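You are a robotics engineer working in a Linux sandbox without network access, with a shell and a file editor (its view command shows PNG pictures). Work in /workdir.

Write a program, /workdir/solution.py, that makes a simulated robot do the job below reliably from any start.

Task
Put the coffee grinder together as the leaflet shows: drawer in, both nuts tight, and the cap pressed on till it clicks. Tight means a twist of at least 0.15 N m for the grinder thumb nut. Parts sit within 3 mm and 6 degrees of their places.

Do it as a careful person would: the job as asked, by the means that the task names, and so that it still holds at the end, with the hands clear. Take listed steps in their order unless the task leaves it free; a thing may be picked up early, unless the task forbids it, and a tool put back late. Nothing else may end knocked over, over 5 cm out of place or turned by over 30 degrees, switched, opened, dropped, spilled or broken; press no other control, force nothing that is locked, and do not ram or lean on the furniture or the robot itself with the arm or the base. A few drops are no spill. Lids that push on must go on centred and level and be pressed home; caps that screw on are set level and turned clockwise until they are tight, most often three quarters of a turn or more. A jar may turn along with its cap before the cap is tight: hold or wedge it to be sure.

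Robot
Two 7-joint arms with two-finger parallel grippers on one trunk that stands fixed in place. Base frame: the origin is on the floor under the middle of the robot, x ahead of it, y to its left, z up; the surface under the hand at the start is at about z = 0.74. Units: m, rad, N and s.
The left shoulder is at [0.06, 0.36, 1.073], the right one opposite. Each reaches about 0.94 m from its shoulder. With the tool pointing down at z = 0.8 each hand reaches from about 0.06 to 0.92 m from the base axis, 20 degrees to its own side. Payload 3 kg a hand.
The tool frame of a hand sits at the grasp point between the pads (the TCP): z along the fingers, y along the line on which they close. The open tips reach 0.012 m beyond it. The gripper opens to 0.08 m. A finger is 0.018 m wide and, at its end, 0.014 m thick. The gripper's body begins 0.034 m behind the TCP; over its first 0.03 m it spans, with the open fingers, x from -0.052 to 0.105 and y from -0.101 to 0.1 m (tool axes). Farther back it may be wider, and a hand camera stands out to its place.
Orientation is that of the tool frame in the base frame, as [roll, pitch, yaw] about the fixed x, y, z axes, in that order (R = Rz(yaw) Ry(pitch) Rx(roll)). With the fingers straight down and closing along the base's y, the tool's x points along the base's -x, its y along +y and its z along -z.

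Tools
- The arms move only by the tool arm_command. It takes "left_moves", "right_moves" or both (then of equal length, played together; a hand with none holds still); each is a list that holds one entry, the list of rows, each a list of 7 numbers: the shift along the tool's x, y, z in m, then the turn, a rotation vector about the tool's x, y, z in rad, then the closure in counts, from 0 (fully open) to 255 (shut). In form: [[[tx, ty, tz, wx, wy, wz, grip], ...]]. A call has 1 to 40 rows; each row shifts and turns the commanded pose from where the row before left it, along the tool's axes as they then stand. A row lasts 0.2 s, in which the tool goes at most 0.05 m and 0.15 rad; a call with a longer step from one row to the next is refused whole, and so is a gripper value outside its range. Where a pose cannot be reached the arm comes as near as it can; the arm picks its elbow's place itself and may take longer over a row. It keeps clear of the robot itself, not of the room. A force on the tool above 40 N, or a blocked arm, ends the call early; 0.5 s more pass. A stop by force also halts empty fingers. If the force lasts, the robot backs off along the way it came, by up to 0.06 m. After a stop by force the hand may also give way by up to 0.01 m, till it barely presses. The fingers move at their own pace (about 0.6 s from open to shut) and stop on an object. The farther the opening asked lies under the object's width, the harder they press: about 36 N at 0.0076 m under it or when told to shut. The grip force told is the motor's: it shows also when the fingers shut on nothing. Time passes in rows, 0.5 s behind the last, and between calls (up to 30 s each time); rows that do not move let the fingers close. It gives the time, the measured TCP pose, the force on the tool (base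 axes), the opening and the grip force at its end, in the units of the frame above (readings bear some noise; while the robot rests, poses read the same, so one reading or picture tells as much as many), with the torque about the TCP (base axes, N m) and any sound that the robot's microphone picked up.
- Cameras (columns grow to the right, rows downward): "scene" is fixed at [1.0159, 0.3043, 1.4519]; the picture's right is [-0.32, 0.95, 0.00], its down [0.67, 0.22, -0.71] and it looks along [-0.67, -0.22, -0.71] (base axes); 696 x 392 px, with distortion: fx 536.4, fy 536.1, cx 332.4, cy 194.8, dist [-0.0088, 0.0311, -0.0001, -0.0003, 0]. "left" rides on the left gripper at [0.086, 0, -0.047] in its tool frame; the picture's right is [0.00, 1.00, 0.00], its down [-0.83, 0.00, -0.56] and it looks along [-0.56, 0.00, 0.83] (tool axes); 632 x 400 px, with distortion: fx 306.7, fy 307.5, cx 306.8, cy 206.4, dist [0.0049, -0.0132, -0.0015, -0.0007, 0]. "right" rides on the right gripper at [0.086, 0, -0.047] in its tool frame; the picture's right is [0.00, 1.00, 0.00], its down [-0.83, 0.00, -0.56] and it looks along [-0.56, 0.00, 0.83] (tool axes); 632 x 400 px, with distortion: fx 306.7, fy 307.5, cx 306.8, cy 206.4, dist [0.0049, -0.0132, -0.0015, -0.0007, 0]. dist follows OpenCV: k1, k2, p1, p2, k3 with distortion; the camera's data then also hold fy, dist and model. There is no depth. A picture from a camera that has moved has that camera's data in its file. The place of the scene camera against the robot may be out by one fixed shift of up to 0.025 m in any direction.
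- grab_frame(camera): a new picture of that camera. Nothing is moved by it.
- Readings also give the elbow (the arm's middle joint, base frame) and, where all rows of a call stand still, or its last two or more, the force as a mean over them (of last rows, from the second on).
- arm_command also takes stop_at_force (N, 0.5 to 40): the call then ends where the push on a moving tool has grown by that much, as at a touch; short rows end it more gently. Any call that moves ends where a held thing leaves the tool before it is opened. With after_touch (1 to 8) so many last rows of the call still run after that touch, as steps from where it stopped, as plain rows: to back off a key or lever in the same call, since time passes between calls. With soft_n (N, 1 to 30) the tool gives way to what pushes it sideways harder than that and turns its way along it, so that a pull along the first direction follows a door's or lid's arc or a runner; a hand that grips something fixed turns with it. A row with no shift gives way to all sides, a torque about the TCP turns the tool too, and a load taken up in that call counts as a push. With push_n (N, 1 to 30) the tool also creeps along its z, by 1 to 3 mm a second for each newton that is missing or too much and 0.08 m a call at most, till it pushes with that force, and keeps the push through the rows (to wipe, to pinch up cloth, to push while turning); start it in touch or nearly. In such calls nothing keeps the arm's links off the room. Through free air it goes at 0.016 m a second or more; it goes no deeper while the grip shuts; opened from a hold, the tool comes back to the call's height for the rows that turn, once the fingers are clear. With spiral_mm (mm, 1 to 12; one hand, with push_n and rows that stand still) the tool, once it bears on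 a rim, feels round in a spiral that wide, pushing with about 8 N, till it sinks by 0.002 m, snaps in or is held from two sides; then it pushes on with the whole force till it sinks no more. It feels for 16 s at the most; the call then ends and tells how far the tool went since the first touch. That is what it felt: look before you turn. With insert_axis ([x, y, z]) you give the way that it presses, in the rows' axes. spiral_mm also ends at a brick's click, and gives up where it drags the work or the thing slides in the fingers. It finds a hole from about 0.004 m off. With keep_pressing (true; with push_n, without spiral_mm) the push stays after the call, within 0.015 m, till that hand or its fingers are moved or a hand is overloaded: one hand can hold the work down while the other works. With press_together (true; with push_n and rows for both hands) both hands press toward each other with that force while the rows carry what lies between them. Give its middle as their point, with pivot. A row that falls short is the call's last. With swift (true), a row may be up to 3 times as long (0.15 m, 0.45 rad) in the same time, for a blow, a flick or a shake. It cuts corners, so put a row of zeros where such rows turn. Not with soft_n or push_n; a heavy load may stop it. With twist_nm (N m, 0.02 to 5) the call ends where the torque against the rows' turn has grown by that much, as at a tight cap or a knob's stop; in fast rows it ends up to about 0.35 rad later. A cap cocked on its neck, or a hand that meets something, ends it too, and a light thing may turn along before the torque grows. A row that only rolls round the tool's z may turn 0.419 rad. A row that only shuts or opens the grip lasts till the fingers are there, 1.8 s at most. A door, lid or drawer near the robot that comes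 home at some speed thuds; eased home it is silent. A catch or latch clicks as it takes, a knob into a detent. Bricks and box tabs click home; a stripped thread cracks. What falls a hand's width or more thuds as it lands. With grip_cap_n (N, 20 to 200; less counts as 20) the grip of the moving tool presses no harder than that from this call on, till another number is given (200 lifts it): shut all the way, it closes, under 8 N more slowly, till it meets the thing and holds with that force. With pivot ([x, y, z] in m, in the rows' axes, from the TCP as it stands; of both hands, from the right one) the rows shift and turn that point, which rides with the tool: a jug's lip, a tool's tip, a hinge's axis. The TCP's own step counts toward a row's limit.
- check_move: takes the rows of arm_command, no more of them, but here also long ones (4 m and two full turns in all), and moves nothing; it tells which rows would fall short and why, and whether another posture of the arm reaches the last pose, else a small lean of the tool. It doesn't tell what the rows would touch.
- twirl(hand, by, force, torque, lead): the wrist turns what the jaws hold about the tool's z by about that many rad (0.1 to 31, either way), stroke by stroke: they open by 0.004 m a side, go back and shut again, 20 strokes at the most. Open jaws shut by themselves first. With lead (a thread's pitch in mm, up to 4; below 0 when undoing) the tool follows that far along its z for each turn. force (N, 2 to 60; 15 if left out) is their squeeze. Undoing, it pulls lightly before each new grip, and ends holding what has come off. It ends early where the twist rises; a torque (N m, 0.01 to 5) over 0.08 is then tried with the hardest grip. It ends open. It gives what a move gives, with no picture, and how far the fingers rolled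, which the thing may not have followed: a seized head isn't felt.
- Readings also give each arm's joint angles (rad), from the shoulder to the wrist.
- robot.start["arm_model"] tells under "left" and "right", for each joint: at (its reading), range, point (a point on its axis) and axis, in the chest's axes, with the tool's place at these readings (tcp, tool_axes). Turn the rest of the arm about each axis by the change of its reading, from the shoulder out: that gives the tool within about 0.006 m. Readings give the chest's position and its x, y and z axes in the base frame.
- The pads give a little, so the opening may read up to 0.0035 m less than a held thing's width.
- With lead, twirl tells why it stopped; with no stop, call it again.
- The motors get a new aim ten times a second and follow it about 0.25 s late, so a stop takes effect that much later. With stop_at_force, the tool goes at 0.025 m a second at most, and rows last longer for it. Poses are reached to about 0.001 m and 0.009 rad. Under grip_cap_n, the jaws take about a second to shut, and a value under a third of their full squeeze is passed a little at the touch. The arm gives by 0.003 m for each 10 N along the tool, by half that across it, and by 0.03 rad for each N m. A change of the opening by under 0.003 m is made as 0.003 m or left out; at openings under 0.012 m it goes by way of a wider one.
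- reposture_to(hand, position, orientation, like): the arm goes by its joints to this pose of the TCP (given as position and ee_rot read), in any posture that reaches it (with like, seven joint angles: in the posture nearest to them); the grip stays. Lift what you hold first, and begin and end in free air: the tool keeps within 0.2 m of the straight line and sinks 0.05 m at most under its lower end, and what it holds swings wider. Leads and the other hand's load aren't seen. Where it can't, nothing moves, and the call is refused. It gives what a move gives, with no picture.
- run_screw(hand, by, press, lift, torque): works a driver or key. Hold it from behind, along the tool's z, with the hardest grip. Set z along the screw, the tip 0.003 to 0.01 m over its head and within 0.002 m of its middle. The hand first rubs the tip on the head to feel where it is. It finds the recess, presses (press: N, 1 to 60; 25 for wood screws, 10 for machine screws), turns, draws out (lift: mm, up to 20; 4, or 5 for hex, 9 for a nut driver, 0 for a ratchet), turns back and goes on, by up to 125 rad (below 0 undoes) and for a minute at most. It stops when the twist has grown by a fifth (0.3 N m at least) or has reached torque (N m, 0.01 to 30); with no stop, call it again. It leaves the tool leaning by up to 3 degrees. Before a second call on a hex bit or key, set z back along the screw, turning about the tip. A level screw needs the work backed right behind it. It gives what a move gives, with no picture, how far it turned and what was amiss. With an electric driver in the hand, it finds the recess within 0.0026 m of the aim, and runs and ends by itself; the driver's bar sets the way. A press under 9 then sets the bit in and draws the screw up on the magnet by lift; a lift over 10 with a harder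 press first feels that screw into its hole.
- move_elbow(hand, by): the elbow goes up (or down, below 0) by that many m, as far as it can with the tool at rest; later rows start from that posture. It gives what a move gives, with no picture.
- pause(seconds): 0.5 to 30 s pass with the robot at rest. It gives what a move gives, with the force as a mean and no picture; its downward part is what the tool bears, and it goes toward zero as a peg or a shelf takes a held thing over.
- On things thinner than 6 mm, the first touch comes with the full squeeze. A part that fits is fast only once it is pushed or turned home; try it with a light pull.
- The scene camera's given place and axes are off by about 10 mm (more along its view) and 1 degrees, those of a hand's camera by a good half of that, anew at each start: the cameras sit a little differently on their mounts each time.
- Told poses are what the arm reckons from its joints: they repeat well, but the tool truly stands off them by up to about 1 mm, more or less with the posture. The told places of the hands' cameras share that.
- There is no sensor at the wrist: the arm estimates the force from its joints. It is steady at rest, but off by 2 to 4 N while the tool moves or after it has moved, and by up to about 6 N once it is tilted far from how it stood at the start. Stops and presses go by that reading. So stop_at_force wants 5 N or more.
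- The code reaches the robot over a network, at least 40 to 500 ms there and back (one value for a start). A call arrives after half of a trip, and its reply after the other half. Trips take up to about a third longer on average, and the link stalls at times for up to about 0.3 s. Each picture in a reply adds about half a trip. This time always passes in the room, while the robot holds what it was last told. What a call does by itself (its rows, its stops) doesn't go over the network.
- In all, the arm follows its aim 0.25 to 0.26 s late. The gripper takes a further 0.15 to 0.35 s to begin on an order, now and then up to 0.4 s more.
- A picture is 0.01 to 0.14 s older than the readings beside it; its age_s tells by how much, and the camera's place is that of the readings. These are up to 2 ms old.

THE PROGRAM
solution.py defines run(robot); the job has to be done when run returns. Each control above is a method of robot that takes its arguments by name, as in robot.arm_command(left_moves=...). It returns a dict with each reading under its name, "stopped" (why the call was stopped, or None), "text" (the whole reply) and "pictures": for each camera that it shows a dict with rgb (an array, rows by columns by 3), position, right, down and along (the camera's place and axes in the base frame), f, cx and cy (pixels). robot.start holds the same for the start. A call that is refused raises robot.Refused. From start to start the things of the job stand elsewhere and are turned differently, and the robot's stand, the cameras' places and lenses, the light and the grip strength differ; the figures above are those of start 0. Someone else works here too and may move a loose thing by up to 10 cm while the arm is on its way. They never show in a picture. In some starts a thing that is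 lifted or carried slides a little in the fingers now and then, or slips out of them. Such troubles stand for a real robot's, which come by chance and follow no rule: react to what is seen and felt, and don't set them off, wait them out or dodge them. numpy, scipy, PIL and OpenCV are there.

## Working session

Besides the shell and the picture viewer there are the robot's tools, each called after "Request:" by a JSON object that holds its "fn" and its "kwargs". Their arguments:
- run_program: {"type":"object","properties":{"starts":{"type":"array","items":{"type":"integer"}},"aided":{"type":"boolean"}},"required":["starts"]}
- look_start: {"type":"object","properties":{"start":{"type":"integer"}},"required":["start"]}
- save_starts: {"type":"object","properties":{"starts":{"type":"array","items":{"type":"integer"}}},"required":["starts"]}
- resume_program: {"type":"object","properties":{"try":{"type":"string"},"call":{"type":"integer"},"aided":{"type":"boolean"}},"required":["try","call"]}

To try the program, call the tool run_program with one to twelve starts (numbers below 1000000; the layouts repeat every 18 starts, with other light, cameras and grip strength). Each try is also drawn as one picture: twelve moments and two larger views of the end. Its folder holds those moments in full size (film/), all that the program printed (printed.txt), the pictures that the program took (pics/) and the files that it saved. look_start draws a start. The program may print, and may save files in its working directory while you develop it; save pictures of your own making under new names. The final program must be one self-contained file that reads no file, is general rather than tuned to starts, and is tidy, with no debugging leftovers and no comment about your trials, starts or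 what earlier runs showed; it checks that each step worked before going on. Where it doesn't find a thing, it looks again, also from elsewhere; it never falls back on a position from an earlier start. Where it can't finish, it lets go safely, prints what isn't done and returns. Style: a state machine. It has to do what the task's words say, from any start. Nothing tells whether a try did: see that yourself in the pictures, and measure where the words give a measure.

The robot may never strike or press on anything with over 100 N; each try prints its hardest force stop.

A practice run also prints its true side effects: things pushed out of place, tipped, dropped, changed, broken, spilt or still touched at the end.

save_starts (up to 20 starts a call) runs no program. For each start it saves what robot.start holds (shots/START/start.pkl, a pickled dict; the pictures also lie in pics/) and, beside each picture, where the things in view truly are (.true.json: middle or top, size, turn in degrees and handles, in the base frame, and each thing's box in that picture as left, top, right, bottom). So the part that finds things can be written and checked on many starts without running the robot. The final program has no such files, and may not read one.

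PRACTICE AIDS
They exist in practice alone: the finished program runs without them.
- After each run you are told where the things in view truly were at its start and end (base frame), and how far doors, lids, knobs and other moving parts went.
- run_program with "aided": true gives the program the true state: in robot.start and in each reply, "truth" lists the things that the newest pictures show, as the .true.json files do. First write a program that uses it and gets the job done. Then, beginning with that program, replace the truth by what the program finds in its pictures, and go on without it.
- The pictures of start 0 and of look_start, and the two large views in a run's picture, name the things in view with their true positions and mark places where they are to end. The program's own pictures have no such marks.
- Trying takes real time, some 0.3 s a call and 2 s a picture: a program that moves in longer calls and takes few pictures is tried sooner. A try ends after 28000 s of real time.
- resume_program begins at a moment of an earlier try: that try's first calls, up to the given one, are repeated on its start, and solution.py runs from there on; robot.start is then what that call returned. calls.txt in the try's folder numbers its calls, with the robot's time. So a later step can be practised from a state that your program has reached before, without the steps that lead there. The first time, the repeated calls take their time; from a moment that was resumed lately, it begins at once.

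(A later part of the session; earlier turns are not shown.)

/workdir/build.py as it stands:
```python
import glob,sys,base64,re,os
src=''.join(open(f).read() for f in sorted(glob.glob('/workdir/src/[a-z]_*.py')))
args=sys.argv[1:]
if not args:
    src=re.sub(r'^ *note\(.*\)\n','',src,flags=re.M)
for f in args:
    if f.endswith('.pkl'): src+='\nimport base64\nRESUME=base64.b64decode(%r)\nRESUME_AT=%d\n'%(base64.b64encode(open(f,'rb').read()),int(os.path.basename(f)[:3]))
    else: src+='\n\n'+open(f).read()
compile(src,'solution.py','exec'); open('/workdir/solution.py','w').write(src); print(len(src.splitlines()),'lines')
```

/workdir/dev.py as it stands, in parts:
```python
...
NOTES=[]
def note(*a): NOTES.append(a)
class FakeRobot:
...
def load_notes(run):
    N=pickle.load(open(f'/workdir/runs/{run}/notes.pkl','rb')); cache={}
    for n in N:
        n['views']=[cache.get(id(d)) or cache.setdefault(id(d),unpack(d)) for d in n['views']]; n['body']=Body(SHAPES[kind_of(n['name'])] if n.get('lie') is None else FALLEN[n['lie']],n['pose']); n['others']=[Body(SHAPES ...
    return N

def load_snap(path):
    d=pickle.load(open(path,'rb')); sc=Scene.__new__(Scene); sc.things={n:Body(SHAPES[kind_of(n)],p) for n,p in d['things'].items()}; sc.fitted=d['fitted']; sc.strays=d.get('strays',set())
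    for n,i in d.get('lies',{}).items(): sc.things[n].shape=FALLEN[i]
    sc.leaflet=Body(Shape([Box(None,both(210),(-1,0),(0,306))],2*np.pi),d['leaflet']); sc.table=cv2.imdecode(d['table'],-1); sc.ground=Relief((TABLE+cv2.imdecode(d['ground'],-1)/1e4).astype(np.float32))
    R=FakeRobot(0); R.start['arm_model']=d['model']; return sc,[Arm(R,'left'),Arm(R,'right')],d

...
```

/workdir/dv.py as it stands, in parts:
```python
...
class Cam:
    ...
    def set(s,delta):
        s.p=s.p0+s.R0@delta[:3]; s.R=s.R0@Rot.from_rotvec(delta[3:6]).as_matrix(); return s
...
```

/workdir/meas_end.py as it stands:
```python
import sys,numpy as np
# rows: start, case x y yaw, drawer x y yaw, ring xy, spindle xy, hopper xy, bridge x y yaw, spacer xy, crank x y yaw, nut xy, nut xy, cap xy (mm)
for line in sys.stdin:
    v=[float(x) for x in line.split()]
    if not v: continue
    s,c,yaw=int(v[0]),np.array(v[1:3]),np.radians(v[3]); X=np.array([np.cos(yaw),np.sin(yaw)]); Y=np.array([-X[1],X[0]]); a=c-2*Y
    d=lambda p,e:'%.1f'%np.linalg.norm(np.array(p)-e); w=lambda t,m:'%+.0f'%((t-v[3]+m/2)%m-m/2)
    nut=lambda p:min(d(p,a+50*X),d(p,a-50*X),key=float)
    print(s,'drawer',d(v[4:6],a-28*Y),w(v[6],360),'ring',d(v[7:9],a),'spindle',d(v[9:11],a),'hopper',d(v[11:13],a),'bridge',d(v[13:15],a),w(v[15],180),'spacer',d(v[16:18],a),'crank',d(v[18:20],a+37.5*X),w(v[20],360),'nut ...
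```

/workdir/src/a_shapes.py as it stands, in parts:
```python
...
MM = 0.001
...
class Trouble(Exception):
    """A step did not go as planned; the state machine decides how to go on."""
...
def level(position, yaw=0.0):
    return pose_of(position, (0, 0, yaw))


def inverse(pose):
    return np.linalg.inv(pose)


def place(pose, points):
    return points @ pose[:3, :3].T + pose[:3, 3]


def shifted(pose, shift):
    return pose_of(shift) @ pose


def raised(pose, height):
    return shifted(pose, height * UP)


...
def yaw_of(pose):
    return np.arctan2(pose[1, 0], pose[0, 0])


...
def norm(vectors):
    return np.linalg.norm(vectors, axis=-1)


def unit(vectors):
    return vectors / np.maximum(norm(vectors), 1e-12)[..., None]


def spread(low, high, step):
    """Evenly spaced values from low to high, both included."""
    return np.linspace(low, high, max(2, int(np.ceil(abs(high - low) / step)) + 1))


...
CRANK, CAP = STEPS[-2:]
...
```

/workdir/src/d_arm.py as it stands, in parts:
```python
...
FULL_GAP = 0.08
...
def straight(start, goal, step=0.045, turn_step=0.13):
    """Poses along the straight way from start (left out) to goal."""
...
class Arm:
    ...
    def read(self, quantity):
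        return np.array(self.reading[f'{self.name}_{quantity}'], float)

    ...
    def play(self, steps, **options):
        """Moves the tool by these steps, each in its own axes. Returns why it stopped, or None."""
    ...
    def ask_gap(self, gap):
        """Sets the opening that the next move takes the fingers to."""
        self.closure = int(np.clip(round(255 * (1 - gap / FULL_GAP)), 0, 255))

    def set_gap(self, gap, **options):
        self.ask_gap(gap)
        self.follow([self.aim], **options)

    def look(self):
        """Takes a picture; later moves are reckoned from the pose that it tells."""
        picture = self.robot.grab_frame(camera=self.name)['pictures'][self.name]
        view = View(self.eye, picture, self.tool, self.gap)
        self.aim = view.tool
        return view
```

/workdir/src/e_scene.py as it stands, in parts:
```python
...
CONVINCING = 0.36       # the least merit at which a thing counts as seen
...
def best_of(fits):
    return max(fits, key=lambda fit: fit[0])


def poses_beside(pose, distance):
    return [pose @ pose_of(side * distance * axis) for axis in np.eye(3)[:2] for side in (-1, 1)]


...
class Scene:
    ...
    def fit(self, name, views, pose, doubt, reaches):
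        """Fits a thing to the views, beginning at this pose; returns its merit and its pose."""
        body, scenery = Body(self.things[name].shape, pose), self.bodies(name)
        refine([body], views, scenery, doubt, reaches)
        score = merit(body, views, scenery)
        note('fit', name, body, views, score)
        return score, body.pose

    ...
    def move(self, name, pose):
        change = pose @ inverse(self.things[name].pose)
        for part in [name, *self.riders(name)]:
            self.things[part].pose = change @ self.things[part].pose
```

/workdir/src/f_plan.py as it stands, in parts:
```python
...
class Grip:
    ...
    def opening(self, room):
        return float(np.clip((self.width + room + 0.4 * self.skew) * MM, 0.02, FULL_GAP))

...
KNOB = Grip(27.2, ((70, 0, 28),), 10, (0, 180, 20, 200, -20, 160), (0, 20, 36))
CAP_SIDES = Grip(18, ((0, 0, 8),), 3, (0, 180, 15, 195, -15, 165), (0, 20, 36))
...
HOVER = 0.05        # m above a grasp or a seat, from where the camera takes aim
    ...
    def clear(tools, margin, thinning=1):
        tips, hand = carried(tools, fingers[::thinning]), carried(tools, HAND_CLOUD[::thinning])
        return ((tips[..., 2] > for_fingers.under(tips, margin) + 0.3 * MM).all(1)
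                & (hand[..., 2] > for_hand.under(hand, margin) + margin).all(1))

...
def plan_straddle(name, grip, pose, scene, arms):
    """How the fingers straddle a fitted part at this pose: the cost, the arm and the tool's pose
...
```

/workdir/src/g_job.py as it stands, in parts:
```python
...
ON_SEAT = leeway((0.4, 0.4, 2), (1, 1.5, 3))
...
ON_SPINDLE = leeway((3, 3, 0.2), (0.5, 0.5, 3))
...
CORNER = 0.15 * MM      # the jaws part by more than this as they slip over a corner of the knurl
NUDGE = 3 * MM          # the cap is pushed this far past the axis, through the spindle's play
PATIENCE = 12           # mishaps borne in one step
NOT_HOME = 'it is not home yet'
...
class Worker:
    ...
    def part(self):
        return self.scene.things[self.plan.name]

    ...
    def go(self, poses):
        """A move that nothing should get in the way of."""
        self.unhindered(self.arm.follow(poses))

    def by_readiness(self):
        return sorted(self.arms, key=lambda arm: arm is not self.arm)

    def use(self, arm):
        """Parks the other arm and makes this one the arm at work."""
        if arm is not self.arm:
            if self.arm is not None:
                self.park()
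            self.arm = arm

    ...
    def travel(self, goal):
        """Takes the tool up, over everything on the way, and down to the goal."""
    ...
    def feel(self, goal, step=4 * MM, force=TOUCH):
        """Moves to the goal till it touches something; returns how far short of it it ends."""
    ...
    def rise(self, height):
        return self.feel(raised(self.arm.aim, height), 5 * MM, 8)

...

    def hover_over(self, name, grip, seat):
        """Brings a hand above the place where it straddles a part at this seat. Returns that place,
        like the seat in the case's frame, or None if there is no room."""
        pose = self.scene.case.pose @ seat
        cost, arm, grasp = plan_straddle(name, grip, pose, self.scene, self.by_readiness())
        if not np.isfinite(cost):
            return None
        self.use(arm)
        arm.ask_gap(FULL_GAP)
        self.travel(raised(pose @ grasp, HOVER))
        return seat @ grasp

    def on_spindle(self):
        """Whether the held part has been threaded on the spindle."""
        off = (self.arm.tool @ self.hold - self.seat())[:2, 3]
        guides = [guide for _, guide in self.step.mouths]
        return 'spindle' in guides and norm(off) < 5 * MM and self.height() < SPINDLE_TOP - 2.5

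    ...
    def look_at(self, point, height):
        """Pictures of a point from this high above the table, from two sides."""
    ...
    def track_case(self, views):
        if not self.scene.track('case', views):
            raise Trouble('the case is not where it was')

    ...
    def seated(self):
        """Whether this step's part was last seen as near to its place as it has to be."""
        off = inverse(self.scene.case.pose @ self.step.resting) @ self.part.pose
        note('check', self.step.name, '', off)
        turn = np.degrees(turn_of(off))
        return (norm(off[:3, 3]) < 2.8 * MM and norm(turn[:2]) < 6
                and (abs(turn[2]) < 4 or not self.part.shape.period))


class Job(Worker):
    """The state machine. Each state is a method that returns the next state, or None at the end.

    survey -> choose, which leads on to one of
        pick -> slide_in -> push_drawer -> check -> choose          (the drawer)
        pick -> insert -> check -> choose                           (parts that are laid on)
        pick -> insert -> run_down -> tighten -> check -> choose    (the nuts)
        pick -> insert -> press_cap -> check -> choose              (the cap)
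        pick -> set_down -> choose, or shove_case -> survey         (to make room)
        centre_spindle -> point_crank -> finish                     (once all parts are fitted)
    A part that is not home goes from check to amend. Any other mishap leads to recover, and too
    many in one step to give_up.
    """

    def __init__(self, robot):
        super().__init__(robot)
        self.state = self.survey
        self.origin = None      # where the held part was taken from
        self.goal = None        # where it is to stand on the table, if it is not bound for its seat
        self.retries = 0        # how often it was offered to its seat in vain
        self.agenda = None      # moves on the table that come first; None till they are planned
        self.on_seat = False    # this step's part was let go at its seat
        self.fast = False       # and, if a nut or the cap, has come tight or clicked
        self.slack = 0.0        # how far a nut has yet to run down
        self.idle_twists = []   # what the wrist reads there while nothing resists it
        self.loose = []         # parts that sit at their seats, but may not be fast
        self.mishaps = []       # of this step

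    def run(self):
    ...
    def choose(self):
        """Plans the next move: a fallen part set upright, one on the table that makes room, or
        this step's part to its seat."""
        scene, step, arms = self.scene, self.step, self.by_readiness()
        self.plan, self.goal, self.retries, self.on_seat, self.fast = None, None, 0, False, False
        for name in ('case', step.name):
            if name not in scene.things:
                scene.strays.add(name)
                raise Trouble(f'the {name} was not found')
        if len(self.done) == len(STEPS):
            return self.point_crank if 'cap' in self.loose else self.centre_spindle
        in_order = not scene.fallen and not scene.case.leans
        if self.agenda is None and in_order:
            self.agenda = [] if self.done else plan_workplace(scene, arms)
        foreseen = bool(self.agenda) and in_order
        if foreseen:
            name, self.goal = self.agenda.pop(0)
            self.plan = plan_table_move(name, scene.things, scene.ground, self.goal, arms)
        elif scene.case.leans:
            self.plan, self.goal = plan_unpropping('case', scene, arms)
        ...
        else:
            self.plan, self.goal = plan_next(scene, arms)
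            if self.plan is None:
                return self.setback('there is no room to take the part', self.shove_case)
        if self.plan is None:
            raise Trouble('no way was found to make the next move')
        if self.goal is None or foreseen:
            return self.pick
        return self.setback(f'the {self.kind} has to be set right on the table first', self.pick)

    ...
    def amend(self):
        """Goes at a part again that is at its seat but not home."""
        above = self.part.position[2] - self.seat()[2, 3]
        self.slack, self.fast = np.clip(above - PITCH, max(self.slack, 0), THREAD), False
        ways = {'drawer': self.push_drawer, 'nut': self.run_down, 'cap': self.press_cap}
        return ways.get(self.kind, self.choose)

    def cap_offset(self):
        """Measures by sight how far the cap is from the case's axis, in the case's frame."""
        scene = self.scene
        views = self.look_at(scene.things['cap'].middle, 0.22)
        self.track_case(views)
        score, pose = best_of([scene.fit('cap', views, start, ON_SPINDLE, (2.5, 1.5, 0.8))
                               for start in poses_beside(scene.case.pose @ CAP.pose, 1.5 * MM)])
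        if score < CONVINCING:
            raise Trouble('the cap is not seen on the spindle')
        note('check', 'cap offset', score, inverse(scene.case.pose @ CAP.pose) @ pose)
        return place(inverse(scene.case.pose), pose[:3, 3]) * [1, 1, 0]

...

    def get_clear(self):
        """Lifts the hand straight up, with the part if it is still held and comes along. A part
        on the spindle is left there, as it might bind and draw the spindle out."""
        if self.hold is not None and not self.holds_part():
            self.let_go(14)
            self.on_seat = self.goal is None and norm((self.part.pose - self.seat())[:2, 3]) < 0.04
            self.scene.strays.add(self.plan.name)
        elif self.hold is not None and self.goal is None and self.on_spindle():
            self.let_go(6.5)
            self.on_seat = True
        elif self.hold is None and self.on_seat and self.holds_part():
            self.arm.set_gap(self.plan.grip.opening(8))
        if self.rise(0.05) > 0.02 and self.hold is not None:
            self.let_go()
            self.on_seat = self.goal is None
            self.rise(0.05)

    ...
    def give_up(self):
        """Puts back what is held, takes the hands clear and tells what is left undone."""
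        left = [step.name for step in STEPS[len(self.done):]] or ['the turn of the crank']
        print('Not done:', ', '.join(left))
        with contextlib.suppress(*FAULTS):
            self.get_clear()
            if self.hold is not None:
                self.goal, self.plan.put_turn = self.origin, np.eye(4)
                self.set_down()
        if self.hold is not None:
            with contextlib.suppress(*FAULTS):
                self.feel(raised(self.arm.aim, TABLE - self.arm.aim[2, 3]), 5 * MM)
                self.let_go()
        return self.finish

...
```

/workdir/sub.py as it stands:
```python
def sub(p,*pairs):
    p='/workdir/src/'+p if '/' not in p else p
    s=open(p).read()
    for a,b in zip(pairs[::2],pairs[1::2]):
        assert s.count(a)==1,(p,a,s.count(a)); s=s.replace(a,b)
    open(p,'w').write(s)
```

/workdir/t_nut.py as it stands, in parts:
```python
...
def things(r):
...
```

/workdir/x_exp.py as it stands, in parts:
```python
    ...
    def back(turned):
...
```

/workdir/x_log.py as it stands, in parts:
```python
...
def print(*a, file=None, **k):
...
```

```bash
cd /workdir && cat t_cs.py | head -50; cat dev.py | head -60
```

```text
from dev import *
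sc,arms,views,T=load_views('031_start109',359,361,'359_point_crank')
j=Job.__new__(Job); j.arms=arms; j.arm=arms[0]; j.scene=sc; j.hold=None; j.plan=None
def loc(p): return place(inverse(sc.case.pose),p[:3,3])*1e3
def travel(g): j.arm.aim=g; print('travel',loc(g))
def feel(g,*a): j.arm.aim=g; print('feel',loc(g),'y axis',sc.case.pose[:3,:3].T@g[:3,1],a); return 0
def go(P): j.arm.aim=P[-1]; print('go',loc(P[-1]),len(P))
j.travel,j.feel,j.go=travel,feel,go
for a in arms:
    a.look=lambda: views[-1]
    def sg(g,a=a): a.reading=dict(a.reading,**{a.name+'_finger_gap':g}); print('gap',g)
    a.set_gap=sg
print(j.centre_spindle()); print([ (n[1],n[2],n[3][:3,3]*1e3) for n in NOTES if n[0]=='check'])
try: print(j.point_crank())
except Trouble as e: print(e)
import glob,pickle,time,json,sys
SRC=''.join(open(f).read() for f in sorted(glob.glob('/workdir/src/[a-z]_*.py')))
exec(compile(SRC,'SRC','exec'))
np.set_printoptions(precision=2,suppress=True,linewidth=170)
from lay import truth
from dv import hcat,vcat
def tool_of(r,h): return pose_of(r[h+'_position'],Rotation.from_euler('xyz',r[h+'_ee_rot']).as_rotvec())
def load_survey(path):
    eyes={'left':Eye(),'right':Eye()}
    return eyes,[View(eyes[l['hand']],l['pic'],tool_of(l['r'],l['hand']),l['r'][l['hand']+'_finger_gap']) for l in pickle.load(open(path,'rb'))]
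NAMES={'grinder case':('case',[0,-.002]),'grounds drawer':('drawer',[0,-.027]),'grinding ring':('ring',[0,0]),'grinder spindle':('spindle',[0,0]),'brass hopper':('hopper',[0,0]),'green bridge':('bridge',[0,0]),'black spacer':('spacer',[0,0]),'grinder crank':('crank',[-.0375,0]),'grinder thumb nut':('nut',[0,0]),'red dome cap':('cap',[0,0]),'spindle block':('block',[0,0]),'bridge rest':('rest',[0,0])}
def true_bodies(s):
    o=[]
    for t in truth(s):
        if t['name'] in NAMES:
            k,off=NAMES[t['name']]; o.append((k,Body(SHAPES[k],level([*t['centre'][:2],t['foot_top_z'][0]],np.radians(t['yaw']))@pose_of([*off,0]))))
    return o
def overlay(v,bodies,scenery=(),sc=3,pad=12,maxs=400):
    uv=[]
    for b in bodies:
        P,T=b.shape.edges(place(inverse(b.pose),v.pose[:3,3])); P=place(b.pose,P); uv.append(v.project(P[v.sees(P,list({*bodies,*scenery}))]))
    uv=np.vstack(uv)
    if not len(uv): return np.zeros((10,10,3),np.uint8)
    lo=np.clip(uv.min(0)-pad,0,None).astype(int); hi=np.minimum(uv.max(0)+pad,v.size).astype(int); sc=min(sc,maxs/max(hi-lo))
    im=cv2.resize(v.rgb[lo[1]:hi[1],lo[0]:hi[0],::-1],None,fx=sc,fy=sc,interpolation=cv2.INTER_CUBIC); im=(255*(im/255.)**0.7).astype(np.uint8)
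    for u in (uv-lo+.5)*sc-.5: cv2.circle(im,tuple(np.round(u*16).astype(int)),12,(255,0,255),-1,cv2.LINE_AA,4)
    return im
NOTES=[]
def note(*a): NOTES.append(a)
class FakeRobot:
    def __init__(s,n): s.start=pickle.load(open(f'/workdir/shots/{n}/start.pkl','rb'))
def pstr(p): return f"{p.name:8s} {p.arm.name[0]} tilt {np.degrees(np.arccos(-p.grasp[2,2])):.0f} drop {p.drop*1e3:.0f} cost {p.cost:.1f}" if p else 'None'
def show_scene(sc,poses=()):
    h=sc.relief().heights; h=cv2.dilate(h,disc(.0015)); im=np.dstack([np.clip((h-TABLE)*1500,0,195)+60*(h>TABLE+.001)]*3).astype(np.uint8); im[...,0]|=(sc.table*90).astype(np.uint8)
    for p,col in poses:
        for pts in ([[-.064,-.06,0],[.064,-.06,0],[.064,.064,0],[-.064,.064,0]],[[-.033,-.06,0],[.033,-.06,0],[.033,-.175,0],[-.033,-.175,0]]):
            i,j=Relief.cells(place(p,np.array(pts))); cv2.polylines(im,[np.c_[j,i].astype(np.int32)],True,col,2)
    return cv2.resize(im[::-1,::-1][:620,80:660],None,fx=.65,fy=.65,interpolation=cv2.INTER_AREA)

def unpack(d):
    v=View.__new__(View); vars(v).update({k:x for k,x in d.items() if k not in('png','correction','white','gap')}); v.eye=Eye(d['correction'],d['white']); v.rgb=cv2.imdecode(d['png'],-1)
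    v.image=cv2.GaussianBlur(v.rgb.astype(np.float32),(0,0),0.6); v.features=None; v.foreground=[Body(Shape(finger_boxes(d['gap'],1.5),0),v.tool)]; return v
def load_notes(run):
    N=pickle.load(open(f'/workdir/runs/{run}/notes.pkl','rb')); cache={}
    for n in N:
        n['views']=[cache.get(id(d)) or cache.setdefault(id(d),unpack(d)) for d in n['views']]; n['body']=Body(SHAPES[kind_of(n['name'])] if n.get('lie') is None else FALLEN[n['lie']],n['pose']); n['others']=[Body(SHAPES[kind_of(k)],p) for k,p in n['things'].items() if k!=n['name']]
    return N

def load_snap(path):
    d=pickle.load(open(path,'rb')); sc=Scene.__new__(Scene); sc.things={n:Body(SHAPES[kind_of(n)],p) for n,p in d['things'].items()}; sc.fitted=d['fitted']; sc.strays=d.get('strays',set())
    for n,i in d.get('lies',{}).items(): sc.things[n].shape=FALLEN[i]
    sc.leaflet=Body(Shape([Box(None,both(210),(-1,0),(0,306))],2*np.pi),d['leaflet']); sc.table=cv2.imdecode(d['table'],-1); sc.ground=Relief((TABLE+cv2.imdecode(d['ground'],-1)/1e4).astype(np.float32))
    R=FakeRobot(0); R.start['arm_model']=d['model']; return sc,[Arm(R,'left'),Arm(R,'right')],d

def load_views(run,lo,hi,snap):
    """views of calls lo..hi, with the eyes of the snapshot; and the truth at hi"""
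    import os
    C=pickle.load(open(f'/workdir/runs/{run}/calls.pkl','rb')); sc,arms,d=load_snap(f'/workdir/runs/{run}/snaps/{snap}.pkl'); eyes={h:Eye(**x['eye']) for h,x in zip(('left','right'),d['arms'])}
    files=sorted(f for f in glob.glob(f'/workdir/runs/{run}/pics/*.png') if not os.path.basename(f).startswith('000')); views=[]; k=0; r=None; T={}
    for i,c in enumerate(C):
```

```bash
cd /workdir && cp -r src src_bak11 && python3 - <<'P'
import re
p='/workdir/src/g_job.py'; s=open(p).read()
def rep(a,b):
    global s
    assert s.count(a)==1,(s.count(a),a); s=s.replace(a,b)
def cut(a,b,new):
    global s
    i,j=s.index(a),s.index(b); assert i<j; s=s[:i]+new+s[j:]
cut('    def hover_over(','    def on_spindle(','''    def straddle(self, name, grip, seat, room):
        """Brings the fingers down, with this much room, on both sides of a part at this seat in the
        case's frame. Returns False if the hand can't get there."""
        pose = self.scene.case.pose @ seat
        cost, arm, grasp = plan_straddle(name, grip, pose, self.scene, self.by_readiness())
        if not np.isfinite(cost):
            return False
        self.use(arm)
        arm.ask_gap(FULL_GAP)
        self.travel(raised(pose @ grasp, HOVER))
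        self.track_case([arm.look()])
        arm.set_gap(grip.opening(room))
        if self.feel(self.scene.case.pose @ seat @ grasp, 5 * MM) > 2 * MM:
            raise Trouble(f'the fingers met something on the way to the {name}')
        return True

''')
cut('    def cap_offset(','    def get_clear(','''    def inspect(self):
        """Measures how the crank points and how far the spindle leans within its play. A nudge to
        the one may upset the other, so both are measured again after each."""
        views = self.look_at(self.scene.things['cap'].middle, 0.22)
        self.track_case(views)
        self.turn, self.lean = self.crank_turn(views), self.cap_offset(views)
        self.inspections += 1
        if self.inspections <= NUDGES:
            if self.turn > np.radians(1.5 + 0.5 * self.inspections):
                return self.point_crank
            if norm(self.lean) > 1.8 * MM and 'cap' not in self.loose:
                return self.centre_spindle
        if self.turn > np.radians(6):
            print(f'Not done: the crank is turned {np.degrees(self.turn):.0f} degrees off.')
        if norm(self.lean) > 3 * MM:
            print(f"Not done: the cap sits {norm(self.lean) / MM:.1f} mm off the case's axis.")
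        return self.finish

    def point_crank(self):
        """Makes the crank point as in the leaflet, by closing the fingers on its knob's place."""
        widest = 10 + 140 * self.turn
        if self.straddle('crank', KNOB, CRANK.resting, widest):
            for room in (*spread(widest, 0.5, 4.5)[1:], 10):
                self.arm.set_gap(KNOB.opening(room))
            self.rise(HOVER)
        return self.inspect

    def centre_spindle(self):
        """Nudges the cap toward the case's axis, with the inside of a finger."""
        seat = CAP.pose @ level(self.lean, np.arctan2(self.lean[1], self.lean[0]) - np.pi / 2)
        if self.straddle('cap', CAP_SIDES, seat, 12):
            way = -self.scene.case.pose[:3, :3] @ self.lean
            centred = shifted(self.arm.aim, way)
            past = (self.arm.gap - CAP_SIDES.width * MM) / 2 + OVERSHOOT
            self.feel(shifted(centred, past * unit(way)), 1.5 * MM)
            self.go(straight(self.arm.aim, centred, 1.5 * MM))
            self.rise(0.03)
        return self.inspect

''')
rep('''                and (abs(turn[2]) < 4 or not self.part.shape.period))
''','''                and (abs(turn[2]) < 4 or not self.part.shape.period))

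    def crank_turn(self, views):
        """How far the views show the crank turned from where the leaflet has it, either way."""
        case = self.scene.case.pose
        starts = [case @ level((0, 0, 0), turn) @ CRANK.resting
                  for turn in np.radians(np.arange(-20, 21, 5))]
        score, pose = best_of([self.scene.fit('crank', views, start, ON_SEAT, (4, 2.5, 1.5, 0.8))
                               for start in starts])
        if score < CONVINCING:
            raise Trouble('the crank is not seen on the spindle')
        note('check', 'crank turn', score, inverse(case @ CRANK.resting) @ pose)
        self.scene.move('crank', pose)
        return abs(yaw_of(inverse(case) @ pose))

    def cap_offset(self, views):
        """How far the views show the cap from the case's axis, in the case's frame."""
        case = self.scene.case.pose
        score, pose = best_of([self.scene.fit('cap', views, start, ON_SPINDLE, (2.5, 1.5, 0.8))
                               for start in poses_beside(case @ CAP.pose, 1.5 * MM)])
        if score < CONVINCING:
            raise Trouble('the cap is not seen on the spindle')
        note('check', 'cap offset', score, inverse(case @ CAP.pose) @ pose)
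        return place(inverse(case), pose[:3, 3]) * [1, 1, 0]
''')
rep("            return self.point_crank if 'cap' in self.loose else self.centre_spindle\n","            return self.inspect\n")
rep("NUDGE = 3 * MM          # the cap is pushed this far past the axis, through the spindle's play\n",
    "OVERSHOOT = 3 * MM      # the cap is pushed this far past the axis, through the spindle's play\nNUDGES = 7              # the most that are given to the crank and the cap\n")
rep("        centre_spindle -> point_crank -> finish                     (once all parts are fitted)\n    A part that is not home goes from check to amend. Any other mishap leads to recover, and too\n    many in one step to give_up.\n",
    "        inspect -> finish                                           (once all parts are fitted)\n    A part that is not home goes from check to amend; a crank or a spindle that is askew, from\n    inspect to point_crank or centre_spindle and back. Any other mishap leads to recover, and too\n    many in one step to give_up.\n")
rep("        self.mishaps = []       # of this step\n","        self.inspections = 0    # of the whole grinder\n        self.turn = None        # how far the last one found the crank turned,\n        self.lean = None        # and the cap off the axis\n        self.mishaps = []       # of this step\n")
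rep("or ['the turn of the crank']","or ['the last inspection']")
open(p,'w').write(s)
P
cat > t_in.py <<'P'
from dev import *
for run in sys.argv[1:]:
    N=load_notes(run); C=pickle.load(open(f'/workdir/runs/{run}/calls.pkl','rb')); seen=set()
    snap=sorted(glob.glob(f'/workdir/runs/{run}/snaps/*centre_spindle.pkl'))[0]
    for n in N:
        if n['name']=='cap' and len(n['views'])==2 and n['call']>int(snap.split('/')[-1][:3]) and n['call'] not in seen:
            seen.add(n['call']); sc,arms,d=load_snap(snap)
            for k,p in n['things'].items(): sc.things[k].pose=p
            j=Job.__new__(Job); j.scene=sc; NOTES.clear(); t0=time.time()
            turn=j.crank_turn(n['views']); off=j.cap_offset(n['views']); ch=[x for x in NOTES if x[0]=='check']
            T=C[n['call']-1][2]['truth']; T=T['things'] if isinstance(T,dict) else T; g={t['name']:t for t in T}; cs=g['grinder case']; y=np.radians(cs['yaw']); R=np.array([[np.cos(y),np.sin(y)],[-np.sin(y),np.cos(y)]])
            print(run,n['call'],'turn %.1f'%np.degrees(yaw_of(ch[0][3])),'true',(g['grinder crank']['yaw']-cs['yaw']+180)%360-180,'score %.2f'%ch[0][2],'| cap',off[:2]*1e3,'true',R@(np.array(g['red dome cap']['centre'])-cs['centre'])[:2]*1e3+[0,2],'%.2f'%ch[1][2],'%.1fs'%(time.time()-t0))
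P
OMP_NUM_THREADS=1 python3 - 033_start108 033_start112 033_start113 033_start118 033_start120 < t_in.py
```

```text
033_start108 328 turn -1.4 true -1.0 score 0.61 | cap [3.15 0.16] true [ 3.2  -0.78] 0.87 1.7s
033_start108 339 turn -0.7 true -1.0 score 0.68 | cap [-0.38  0.3 ] true [0.14 0.  ] 0.83 1.8s
033_start112 333 turn 0.1 true 0.0 score 0.60 | cap [ 1.2  -0.28] true [1.07 0.04] 0.79 1.8s
033_start113 332 turn 0.5 true 0.0 score 0.70 | cap [ 0.74 -1.08] true [ 1.33 -1.35] 0.73 1.7s
033_start118 392 turn 1.4 true 1.0 score 0.66 | cap [2.46 0.05] true [ 2.84 -1.15] 0.85 1.8s
033_start118 404 turn 0.2 true 0.0 score 0.69 | cap [0.67 0.04] true [ 0.84 -1.05] 0.82 1.8s
033_start120 329 turn 1.0 true 1.0 score 0.75 | cap [2.26 0.36] true [ 2.77 -0.3 ] 0.87 1.8s
033_start120 340 turn -0.9 true -1.0 score 0.64 | cap [-0.7   0.19] true [-0.21  0.01] 0.84 1.8s
```

```bash
cd /workdir && PYTHONPATH=/workdir python3 - <<'P'
from sub import sub
sub('g_job.py',"has to be set right on the table first","has to be moved on the table first")
P
cat > t_cs2.py <<'P'
from dev import *
run='033_start108'; N=load_notes(run); n=[n for n in N if n['name']=='cap' and len(n['views'])==2 and n['call']==328][0]
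sc,arms,d=load_snap(sorted(glob.glob(f'/workdir/runs/{run}/snaps/*centre_spindle.pkl'))[0])
R=FakeRobot(0); R.start['arm_model']=d['model']; j=Job(R); j.arms=arms; j.arm=arms[d['arm']]; j.scene=sc
def loc(p): return place(inverse(sc.case.pose),p[:3,3])*1e3
def travel(g): j.arm.aim=g; print('  travel',loc(g))
def feel(g,*a): j.arm.aim=g; print('  feel',loc(g),'y axis',sc.case.pose[:3,:3].T@g[:3,1]); return 0
def go(P): j.arm.aim=P[-1]; print('  go',loc(P[-1]),len(P))
j.travel,j.feel,j.go=travel,feel,go; j.look_at=lambda *a:n['views']
for a in arms:
    a.look=lambda: n['views'][-1]
    def sg(g,a=a): a.reading=dict(a.reading,**{a.name+'_finger_gap':g}); print('  gap %.1f'%(g*1e3))
    a.set_gap=sg
s=j.choose(); print(s.__name__); s=s(); print(s.__name__,np.degrees(j.turn),j.lean*1e3); print(s().__name__)
j.turn=np.radians(4); print(j.point_crank().__name__)
j.inspections=7; print(j.inspect().__name__)
P
OMP_NUM_THREADS=1 python3 - < t_cs2.py; python3 build.py && awk 'length>100' solution.py | wc -l; grep -c "note(" solution.py; python3 - <<'P'
import ast,re,collections
s=open('/workdir/solution.py').read(); t=ast.parse(s); names=collections.Counter(re.findall(r'[A-Za-z_]\w*',s)); defs=set()
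for n in ast.walk(t):
    if isinstance(n,(ast.FunctionDef,ast.ClassDef)): defs.add(n.name)
    if isinstance(n,ast.Name) and isinstance(n.ctx,ast.Store): defs.add(n.id)
    if isinstance(n,ast.Attribute) and isinstance(n.ctx,ast.Store): defs.add(n.attr)
print('unused:',[d for d in defs if names[d]<2])
P
cp solution.py final_v2.py
```

```text
inspect
centre_spindle 1.4157496522037425 [3.15 0.16 0.  ]
  travel [ 202.91 -659.71  459.99]
  travel [  4.23  -3.2  225.  ]
  gap 30.0
  feel [  4.23  -3.2  175.  ] y axis [ 0.95  0.31 -0.  ]
  feel [ -7.91  -3.8  175.  ] y axis [ 0.95  0.31 -0.  ]
  go [  1.08  -3.36 175.  ] 7
  feel [  1.08  -3.36 205.  ] y axis [ 0.95  0.31 -0.  ]
inspect
  travel [ 73.4   -0.   219.03]
  gap 47.0
  feel [ 73.4    0.   169.03] y axis [ 0.34  0.94 -0.02]
  gap 43.1
  gap 39.3
  gap 35.4
  gap 31.6
  gap 27.7
  gap 37.2
  feel [ 73.4   -0.   219.03] y axis [ 0.34  0.94 -0.02]
inspect
Not done: the cap sits 3.2 mm off the case's axis.
finish
2688 lines
0
0
unused: []
```

Request:
{"fn": "run_program", "kwargs": {"starts": [162,181,183,186,189,192]}}

```text
start 162: the program ran to its end; ended at 838 s after 425 calls; force stops 0; side effects: none; picture: runs/037_start162/film.png
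truly, at the start (base frame, m): grinder case middle [0.513, -0.052, 0.805], turned -90.0 degrees; grounds drawer middle [0.476, 0.104, 0.758], turned -127.0 degrees; grinding ring middle [0.33, -0.009, 0.752], turned -113.0 degrees; grinder spindle middle [0.632, -0.095, 0.798], turned 180.0 degrees; brass hopper middle [0.654, 0.036, 0.758], turned -9.0 degrees; green bridge middle [0.32, -0.092, 0.756], turned -160.0 degrees; black spacer middle [0.4, 0.01, 0.75], turned 27.0 degrees; grinder crank middle [0.642, 0.162, 0.759], turned 29.0 degrees; grinder thumb nut middle [0.439, 0.199, 0.747], turned 69.0 degrees; grinder thumb nut middle [0.38, 0.111, 0.747], turned -43.0 degrees; red dome cap middle [0.349, 0.049, 0.748], turned 176.0 degrees; grinder leaflet middle [0.533, -0.242, 0.873], turned -179.0 degrees; box leaflet middle [0.58, -0.456, 0.873], turned 0.0 degrees; spindle block middle [0.632, -0.095, 0.75], turned 180.0 degrees; bridge rest middle [0.32, -0.092, 0.746], turned -160.0 degrees
truly, at the end (base frame, m): grinder case middle [0.507, -0.066, 0.805], turned 178.0 degrees; grounds drawer middle [0.507, -0.036, 0.768], turned 178.0 degrees; grinding ring middle [0.507, -0.065, 0.812], turned -162.0 degrees; grinder spindle middle [0.507, -0.064, 0.853], turned -148.0 degrees; brass hopper middle [0.508, -0.065, 0.83], turned -149.0 degrees; green bridge middle [0.507, -0.065, 0.856], turned 178.0 degrees; black spacer middle [0.508, -0.064, 0.87], turned -26.0 degrees; grinder crank middle [0.469, -0.064, 0.897], turned -179.0 degrees; grinder thumb nut middle [0.557, -0.066, 0.867], turned 3.0 degrees; grinder thumb nut middle [0.457, -0.063, 0.867], turned -115.0 degrees; red dome cap middle [0.507, -0.064, 0.905], turned 178.0 degrees
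drawer: the move was stopped: stopped in row 4 (left hand): the held thing left the tool; the commanded pose is now the measured one
crank: the move was stopped: stopped in row 5 (right hand): the held thing left the tool; the commanded pose is now the measured one
crank: the crank has to be moved on the table first

start 181: the program ran to its end; ended at 1184 s after 545 calls; force stops 0; side effects: none; picture: runs/037_start181/film.png
truly, at the start (base frame, m): grinder case middle [0.559, -0.068, 0.805], turned 178.0 degrees; grounds drawer middle [0.677, 0.148, 0.758], turned 20.0 degrees; grinding ring middle [0.332, 0.097, 0.752], turned 66.0 degrees; grinder spindle middle [0.678, -0.098, 0.798], turned 174.0 degrees; brass hopper middle [0.703, 0.01, 0.758], turned 125.0 degrees; green bridge middle [0.405, -0.097, 0.756], turned 164.0 degrees; black spacer middle [0.349, -0.034, 0.75], turned -101.0 degrees; grinder crank middle [0.478, 0.086, 0.759], turned -2.0 degrees; grinder thumb nut middle [0.41, 0.133, 0.747], turned -128.0 degrees; grinder thumb nut middle [0.59, 0.086, 0.747], turned 25.0 degrees; red dome cap middle [0.448, 0.016, 0.748], turned -6.0 degrees; grinder leaflet middle [0.56, -0.244, 0.873], turned 180.0 degrees; spindle block middle [0.678, -0.098, 0.75], turned 174.0 degrees; box leaflet middle [0.63, -0.456, 0.873], turned 0.0 degrees; bridge rest middle [0.405, -0.097, 0.746], turned 164.0 degrees; enamel clock face middle [0.895, -0.275, 0.754], turned 180.0 degrees
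truly, at the end (base frame, m): grinder case middle [0.728, 0.138, 0.805], turned -95.0 degrees; grounds drawer middle [0.698, 0.141, 0.768], turned -94.0 degrees; grinding ring middle [0.727, 0.139, 0.812], turned 95.0 degrees; grinder spindle middle [0.727, 0.138, 0.853], turned -174.0 degrees; brass hopper middle [0.726, 0.139, 0.83], turned 155.0 degrees; green bridge middle [0.726, 0.139, 0.856], turned -94.0 degrees; black spacer middle [0.727, 0.138, 0.87], turned -70.0 degrees; grinder crank middle [0.724, 0.099, 0.896], turned -95.0 degrees; grinder thumb nut middle [0.722, 0.088, 0.867], turned -126.0 degrees; grinder thumb nut middle [0.73, 0.188, 0.867], turned -20.0 degrees; red dome cap middle [0.727, 0.136, 0.905], turned 9.0 degrees; red tin middle [0.36, -0.587, 0.75], turned -5.0 degrees; yellow tin middle [0.36, -0.673, 0.75], turned 20.0 degrees
drawer: the move was stopped: stopped in row 3 (left hand): the held thing left the tool; the commanded pose is now the measured one
drawer: the move was stopped: stopped in row 3 (right hand): the held thing left the tool; the commanded pose is now the measured one
drawer: the case is not in the fingers
drawer: the drawer lies otherwise than it did
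drawer: the drawer lies otherwise than it did
drawer: the move was stopped: the arm fell short
drawer: the move was stopped: the arm fell short
drawer: the move was stopped: the arm fell short

start 183: the program ran to its end; ended at 781 s after 408 calls; force stops 0; side effects: none; picture: runs/037_start183/film.png
truly, at the start (base frame, m): grinder case middle [0.599, -0.109, 0.805], turned -7.0 degrees; grounds drawer middle [0.596, 0.029, 0.758], turned -77.0 degrees; grinding ring middle [0.428, 0.094, 0.752], turned -79.0 degrees; grinder spindle middle [0.768, -0.168, 0.798], turned 179.0 degrees; brass hopper middle [0.782, 0.027, 0.758], turned -172.0 degrees; green bridge middle [0.414, -0.195, 0.756], turned -164.0 degrees; black spacer middle [0.382, -0.056, 0.75], turned 174.0 degrees; grinder crank middle [0.448, -0.094, 0.759], turned 80.0 degrees; grinder thumb nut middle [0.605, -0.212, 0.747], turned -13.0 degrees; red dome cap middle [0.698, -0.03, 0.748], turned -159.0 degrees; grinder leaflet middle [0.61, -0.344, 0.873], turned 180.0 degrees; bridge rest middle [0.414, -0.195, 0.746], turned -164.0 degrees; spindle block middle [0.768, -0.168, 0.75], turned 179.0 degrees; box leaflet middle [0.68, -0.556, 0.873], turned 0.0 degrees
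truly, at the end (base frame, m): grinder case middle [0.551, 0.047, 0.805], turned 82.0 degrees; grounds drawer middle [0.581, 0.043, 0.768], turned 82.0 degrees; grinding ring middle [0.553, 0.046, 0.812], turned 23.0 degrees; grinder spindle middle [0.553, 0.047, 0.852], turned -162.0 degrees; brass hopper middle [0.553, 0.046, 0.83], turned 50.0 degrees; green bridge middle [0.553, 0.046, 0.856], turned -98.0 degrees; black spacer middle [0.553, 0.047, 0.87], turned -162.0 degrees; grinder crank middle [0.56, 0.085, 0.897], turned 81.0 degrees; grinder thumb nut middle [0.56, 0.097, 0.867], turned -14.0 degrees; grinder thumb nut middle [0.546, -0.002, 0.867], turned -173.0 degrees; red dome cap middle [0.554, 0.048, 0.905], turned 163.0 degrees
crank: the case is not where it was

start 186: the program ran to its end; ended at 1066 s after 500 calls; force stops 0; side effects: none; picture: runs/037_start186/film.png
truly, at the start (base frame, m): grinder case middle [0.361, -0.126, 0.805], turned -98.0 degrees; grounds drawer middle [0.659, -0.035, 0.758], turned 23.0 degrees; grinding ring middle [0.382, -0.006, 0.752], turned 93.0 degrees; grinder spindle middle [0.599, -0.201, 0.798], turned -154.0 degrees; brass hopper middle [0.753, -0.226, 0.758], turned -103.0 degrees; green bridge middle [0.376, -0.24, 0.756], turned -170.0 degrees; black spacer middle [0.533, -0.063, 0.75], turned -164.0 degrees; grinder crank middle [0.521, -0.011, 0.759], turned -1.0 degrees; grinder thumb nut middle [0.516, 0.032, 0.747], turned -96.0 degrees; grinder thumb nut middle [0.255, -0.336, 0.747], turned 10.0 degrees; red dome cap middle [0.574, -0.058, 0.748], turned -96.0 degrees; grinder leaflet middle [0.51, -0.394, 0.873], turned 180.0 degrees; bridge rest middle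 [0.376, -0.24, 0.746], turned -170.0 degrees; spindle block middle [0.599, -0.201, 0.75], turned -154.0 degrees
truly, at the end (base frame, m): grinder case middle [0.334, -0.034, 0.805], turned 126.0 degrees; grounds drawer middle [0.359, -0.016, 0.768], turned 126.0 degrees; grinding ring middle [0.336, -0.034, 0.812], turned 92.0 degrees; grinder spindle middle [0.335, -0.033, 0.853], turned -140.0 degrees; brass hopper middle [0.336, -0.033, 0.83], turned -73.0 degrees; green bridge middle [0.336, -0.034, 0.856], turned -54.0 degrees; black spacer middle [0.335, -0.034, 0.87], turned -114.0 degrees; grinder crank middle [0.312, -0.002, 0.896], turned 127.0 degrees; grinder thumb nut middle [0.366, -0.073, 0.867], turned -101.0 degrees; grinder thumb nut middle [0.306, 0.008, 0.867], turned -83.0 degrees; red dome cap middle [0.334, -0.032, 0.905], turned -98.0 degrees; box leaflet middle [0.58, -0.606, 0.873], turned 0.0 degrees
drawer: the move was stopped: stopped in row 3 (left hand): the held thing left the tool; the commanded pose is now the measured one
drawer: the case is not in the fingers
cap: the cap is not where it was

start 189: the program ran to its end; ended at 867 s after 458 calls; force stops 0; side effects: none; picture: runs/037_start189/film.png
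truly, at the start (base frame, m): grinder case middle [0.613, 0.029, 0.805], turned -94.0 degrees; grounds drawer middle [0.488, 0.102, 0.758], turned -179.0 degrees; grinding ring middle [0.338, 0.073, 0.752], turned 54.0 degrees; grinder spindle middle [0.729, -0.097, 0.798], turned -171.0 degrees; brass hopper middle [0.862, 0.026, 0.758], turned 37.0 degrees; green bridge middle [0.492, -0.094, 0.756], turned 173.0 degrees; black spacer middle [0.549, 0.182, 0.75], turned 2.0 degrees; grinder crank middle [0.748, 0.056, 0.759], turned 42.0 degrees; grinder thumb nut middle [0.477, -0.034, 0.747], turned 66.0 degrees; grinder thumb nut middle [0.776, -0.022, 0.747], turned 98.0 degrees; red dome cap middle [0.706, 0.125, 0.748], turned -135.0 degrees; grinder leaflet middle [0.61, -0.244, 0.873], turned 180.0 degrees; bridge rest middle [0.492, -0.094, 0.746], turned 173.0 degrees; spindle block middle [0.729, -0.097, 0.75], turned -171.0 degrees; box leaflet middle [0.68, -0.456, 0.873], turned 0.0 degrees
truly, at the end (base frame, m): grinder case middle [0.588, -0.019, 0.805], turned 161.0 degrees; grounds drawer middle [0.599, 0.009, 0.768], turned 161.0 degrees; grinding ring middle [0.59, -0.018, 0.812], turned 77.0 degrees; grinder spindle middle [0.59, -0.019, 0.852], turned -127.0 degrees; brass hopper middle [0.59, -0.018, 0.83], turned 65.0 degrees; green bridge middle [0.589, -0.018, 0.856], turned -18.0 degrees; black spacer middle [0.59, -0.019, 0.87], turned -7.0 degrees; grinder crank middle [0.553, -0.007, 0.897], turned 162.0 degrees; grinder thumb nut middle [0.636, -0.034, 0.867], turned -73.0 degrees; grinder thumb nut middle [0.542, -0.001, 0.867], turned -58.0 degrees; red dome cap middle [0.589, -0.019, 0.905], turned -157.0 degrees
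spindle: the spindle sticks above its seat
spindle: the spindle sticks above its seat
spindle: the spindle sticks above its seat

start 192: the program ran to its end; ended at 605 s after 344 calls; force stops 0; side effects: none; picture: runs/037_start192/film.png
truly, at the start (base frame, m): grinder case middle [0.565, -0.062, 0.805], turned -9.0 degrees; grounds drawer middle [0.687, 0.094, 0.758], turned 155.0 degrees; grinding ring middle [0.315, 0.116, 0.752], turned 104.0 degrees; grinder spindle middle [0.682, -0.145, 0.798], turned 180.0 degrees; brass hopper middle [0.747, -0.028, 0.758], turned 8.0 degrees; green bridge middle [0.375, -0.074, 0.756], turned -159.0 degrees; black spacer middle [0.549, 0.144, 0.75], turned -171.0 degrees; grinder crank middle [0.323, 0.018, 0.759], turned -155.0 degrees; grinder thumb nut middle [0.417, 0.037, 0.747], turned 45.0 degrees; grinder thumb nut middle [0.453, -0.149, 0.747], turned 24.0 degrees; red dome cap middle [0.377, 0.123, 0.748], turned -126.0 degrees; grinder leaflet middle [0.56, -0.294, 0.873], turned 180.0 degrees; bridge rest middle [0.375, -0.074, 0.746], turned -159.0 degrees; spindle block middle [0.682, -0.145, 0.75], turned 180.0 degrees
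truly, at the end (base frame, m): grinder case middle [0.542, -0.002, 0.805], turned 1.0 degrees; grounds drawer middle [0.542, -0.032, 0.768], turned 1.0 degrees; grinding ring middle [0.541, -0.004, 0.812], turned 41.0 degrees; grinder spindle middle [0.542, -0.005, 0.853], turned -171.0 degrees; brass hopper middle [0.542, -0.004, 0.83], turned -96.0 degrees; green bridge middle [0.541, -0.004, 0.856], turned -179.0 degrees; black spacer middle [0.542, -0.005, 0.87], turned -179.0 degrees; grinder crank middle [0.58, -0.004, 0.896], turned 2.0 degrees; grinder thumb nut middle [0.492, -0.005, 0.867], turned 84.0 degrees; grinder thumb nut middle [0.592, -0.003, 0.867], turned 45.0 degrees; red dome cap middle [0.543, -0.005, 0.905], turned -125.0 degrees; red tin middle [0.36, -0.637, 0.75], turned -5.0 degrees
```

```bash
cd /workdir; python3 meas_end.py <<'E'
162 507 -66 178 507 -36 178 507 -65 507 -64 508 -65 507 -65 178 508 -64 469 -64 -179 557 -66 457 -63 507 -64
181 728 138 -95 698 141 -94 727 139 727 138 726 139 726 139 -94 727 138 724 99 -95 722 88 730 188 727 136
183 551 47 82 581 43 82 553 46 553 47 553 46 553 46 -98 553 47 560 85 81 560 97 546 -2 554 48
186 334 -34 126 359 -16 126 336 -34 335 -33 336 -33 336 -34 -54 335 -34 312 -2 127 366 -73 306 8 334 -32
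189 588 -19 161 599 9 161 590 -18 590 -19 590 -18 589 -18 -18 590 -19 553 -7 162 636 -34 542 -1 589 -19
192 542 -2 1 542 -32 1 541 -4 542 -5 542 -4 541 -4 -179 542 -5 580 -4 2 492 -5 592 -3 543 -5
E
grep -c "Not done" runs/037_*/printed.txt
```

```text
162 drawer 1.0 +0 ring 1.0 spindle 0.1 hopper 1.4 bridge 1.0 +0 spacer 0.9 crank 1.4 +3 nuts 0.3 0.8 cap 0.1
181 drawer 0.4 +1 ring 1.3 spindle 1.0 hopper 0.8 bridge 0.8 +1 spacer 1.0 crank 2.2 +0 nuts 0.5 0.4 cap 2.4
183 drawer 0.3 +0 ring 0.7 spindle 0.3 hopper 0.7 bridge 0.7 +0 spacer 0.3 crank 2.1 -1 nuts 0.8 0.8 cap 1.6
186 drawer 0.8 +0 ring 1.2 spindle 0.6 hopper 0.4 bridge 1.2 +0 spacer 1.3 crank 1.6 +1 nuts 1.0 0.4 cap 1.8
189 drawer 1.3 +0 ring 1.6 spindle 2.3 hopper 1.6 bridge 1.0 +1 spacer 2.3 crank 2.1 +1 nuts 0.6 0.6 cap 1.9
192 drawer 0.5 +0 ring 1.0 spindle 1.0 hopper 0.0 bridge 1.0 +0 spacer 1.0 crank 0.8 +1 nuts 0.1 0.1 cap 1.4
runs/037_start162/printed.txt:0
runs/037_start181/printed.txt:0
runs/037_start183/printed.txt:0
runs/037_start186/printed.txt:0
runs/037_start189/printed.txt:0
runs/037_start192/printed.txt:0
```

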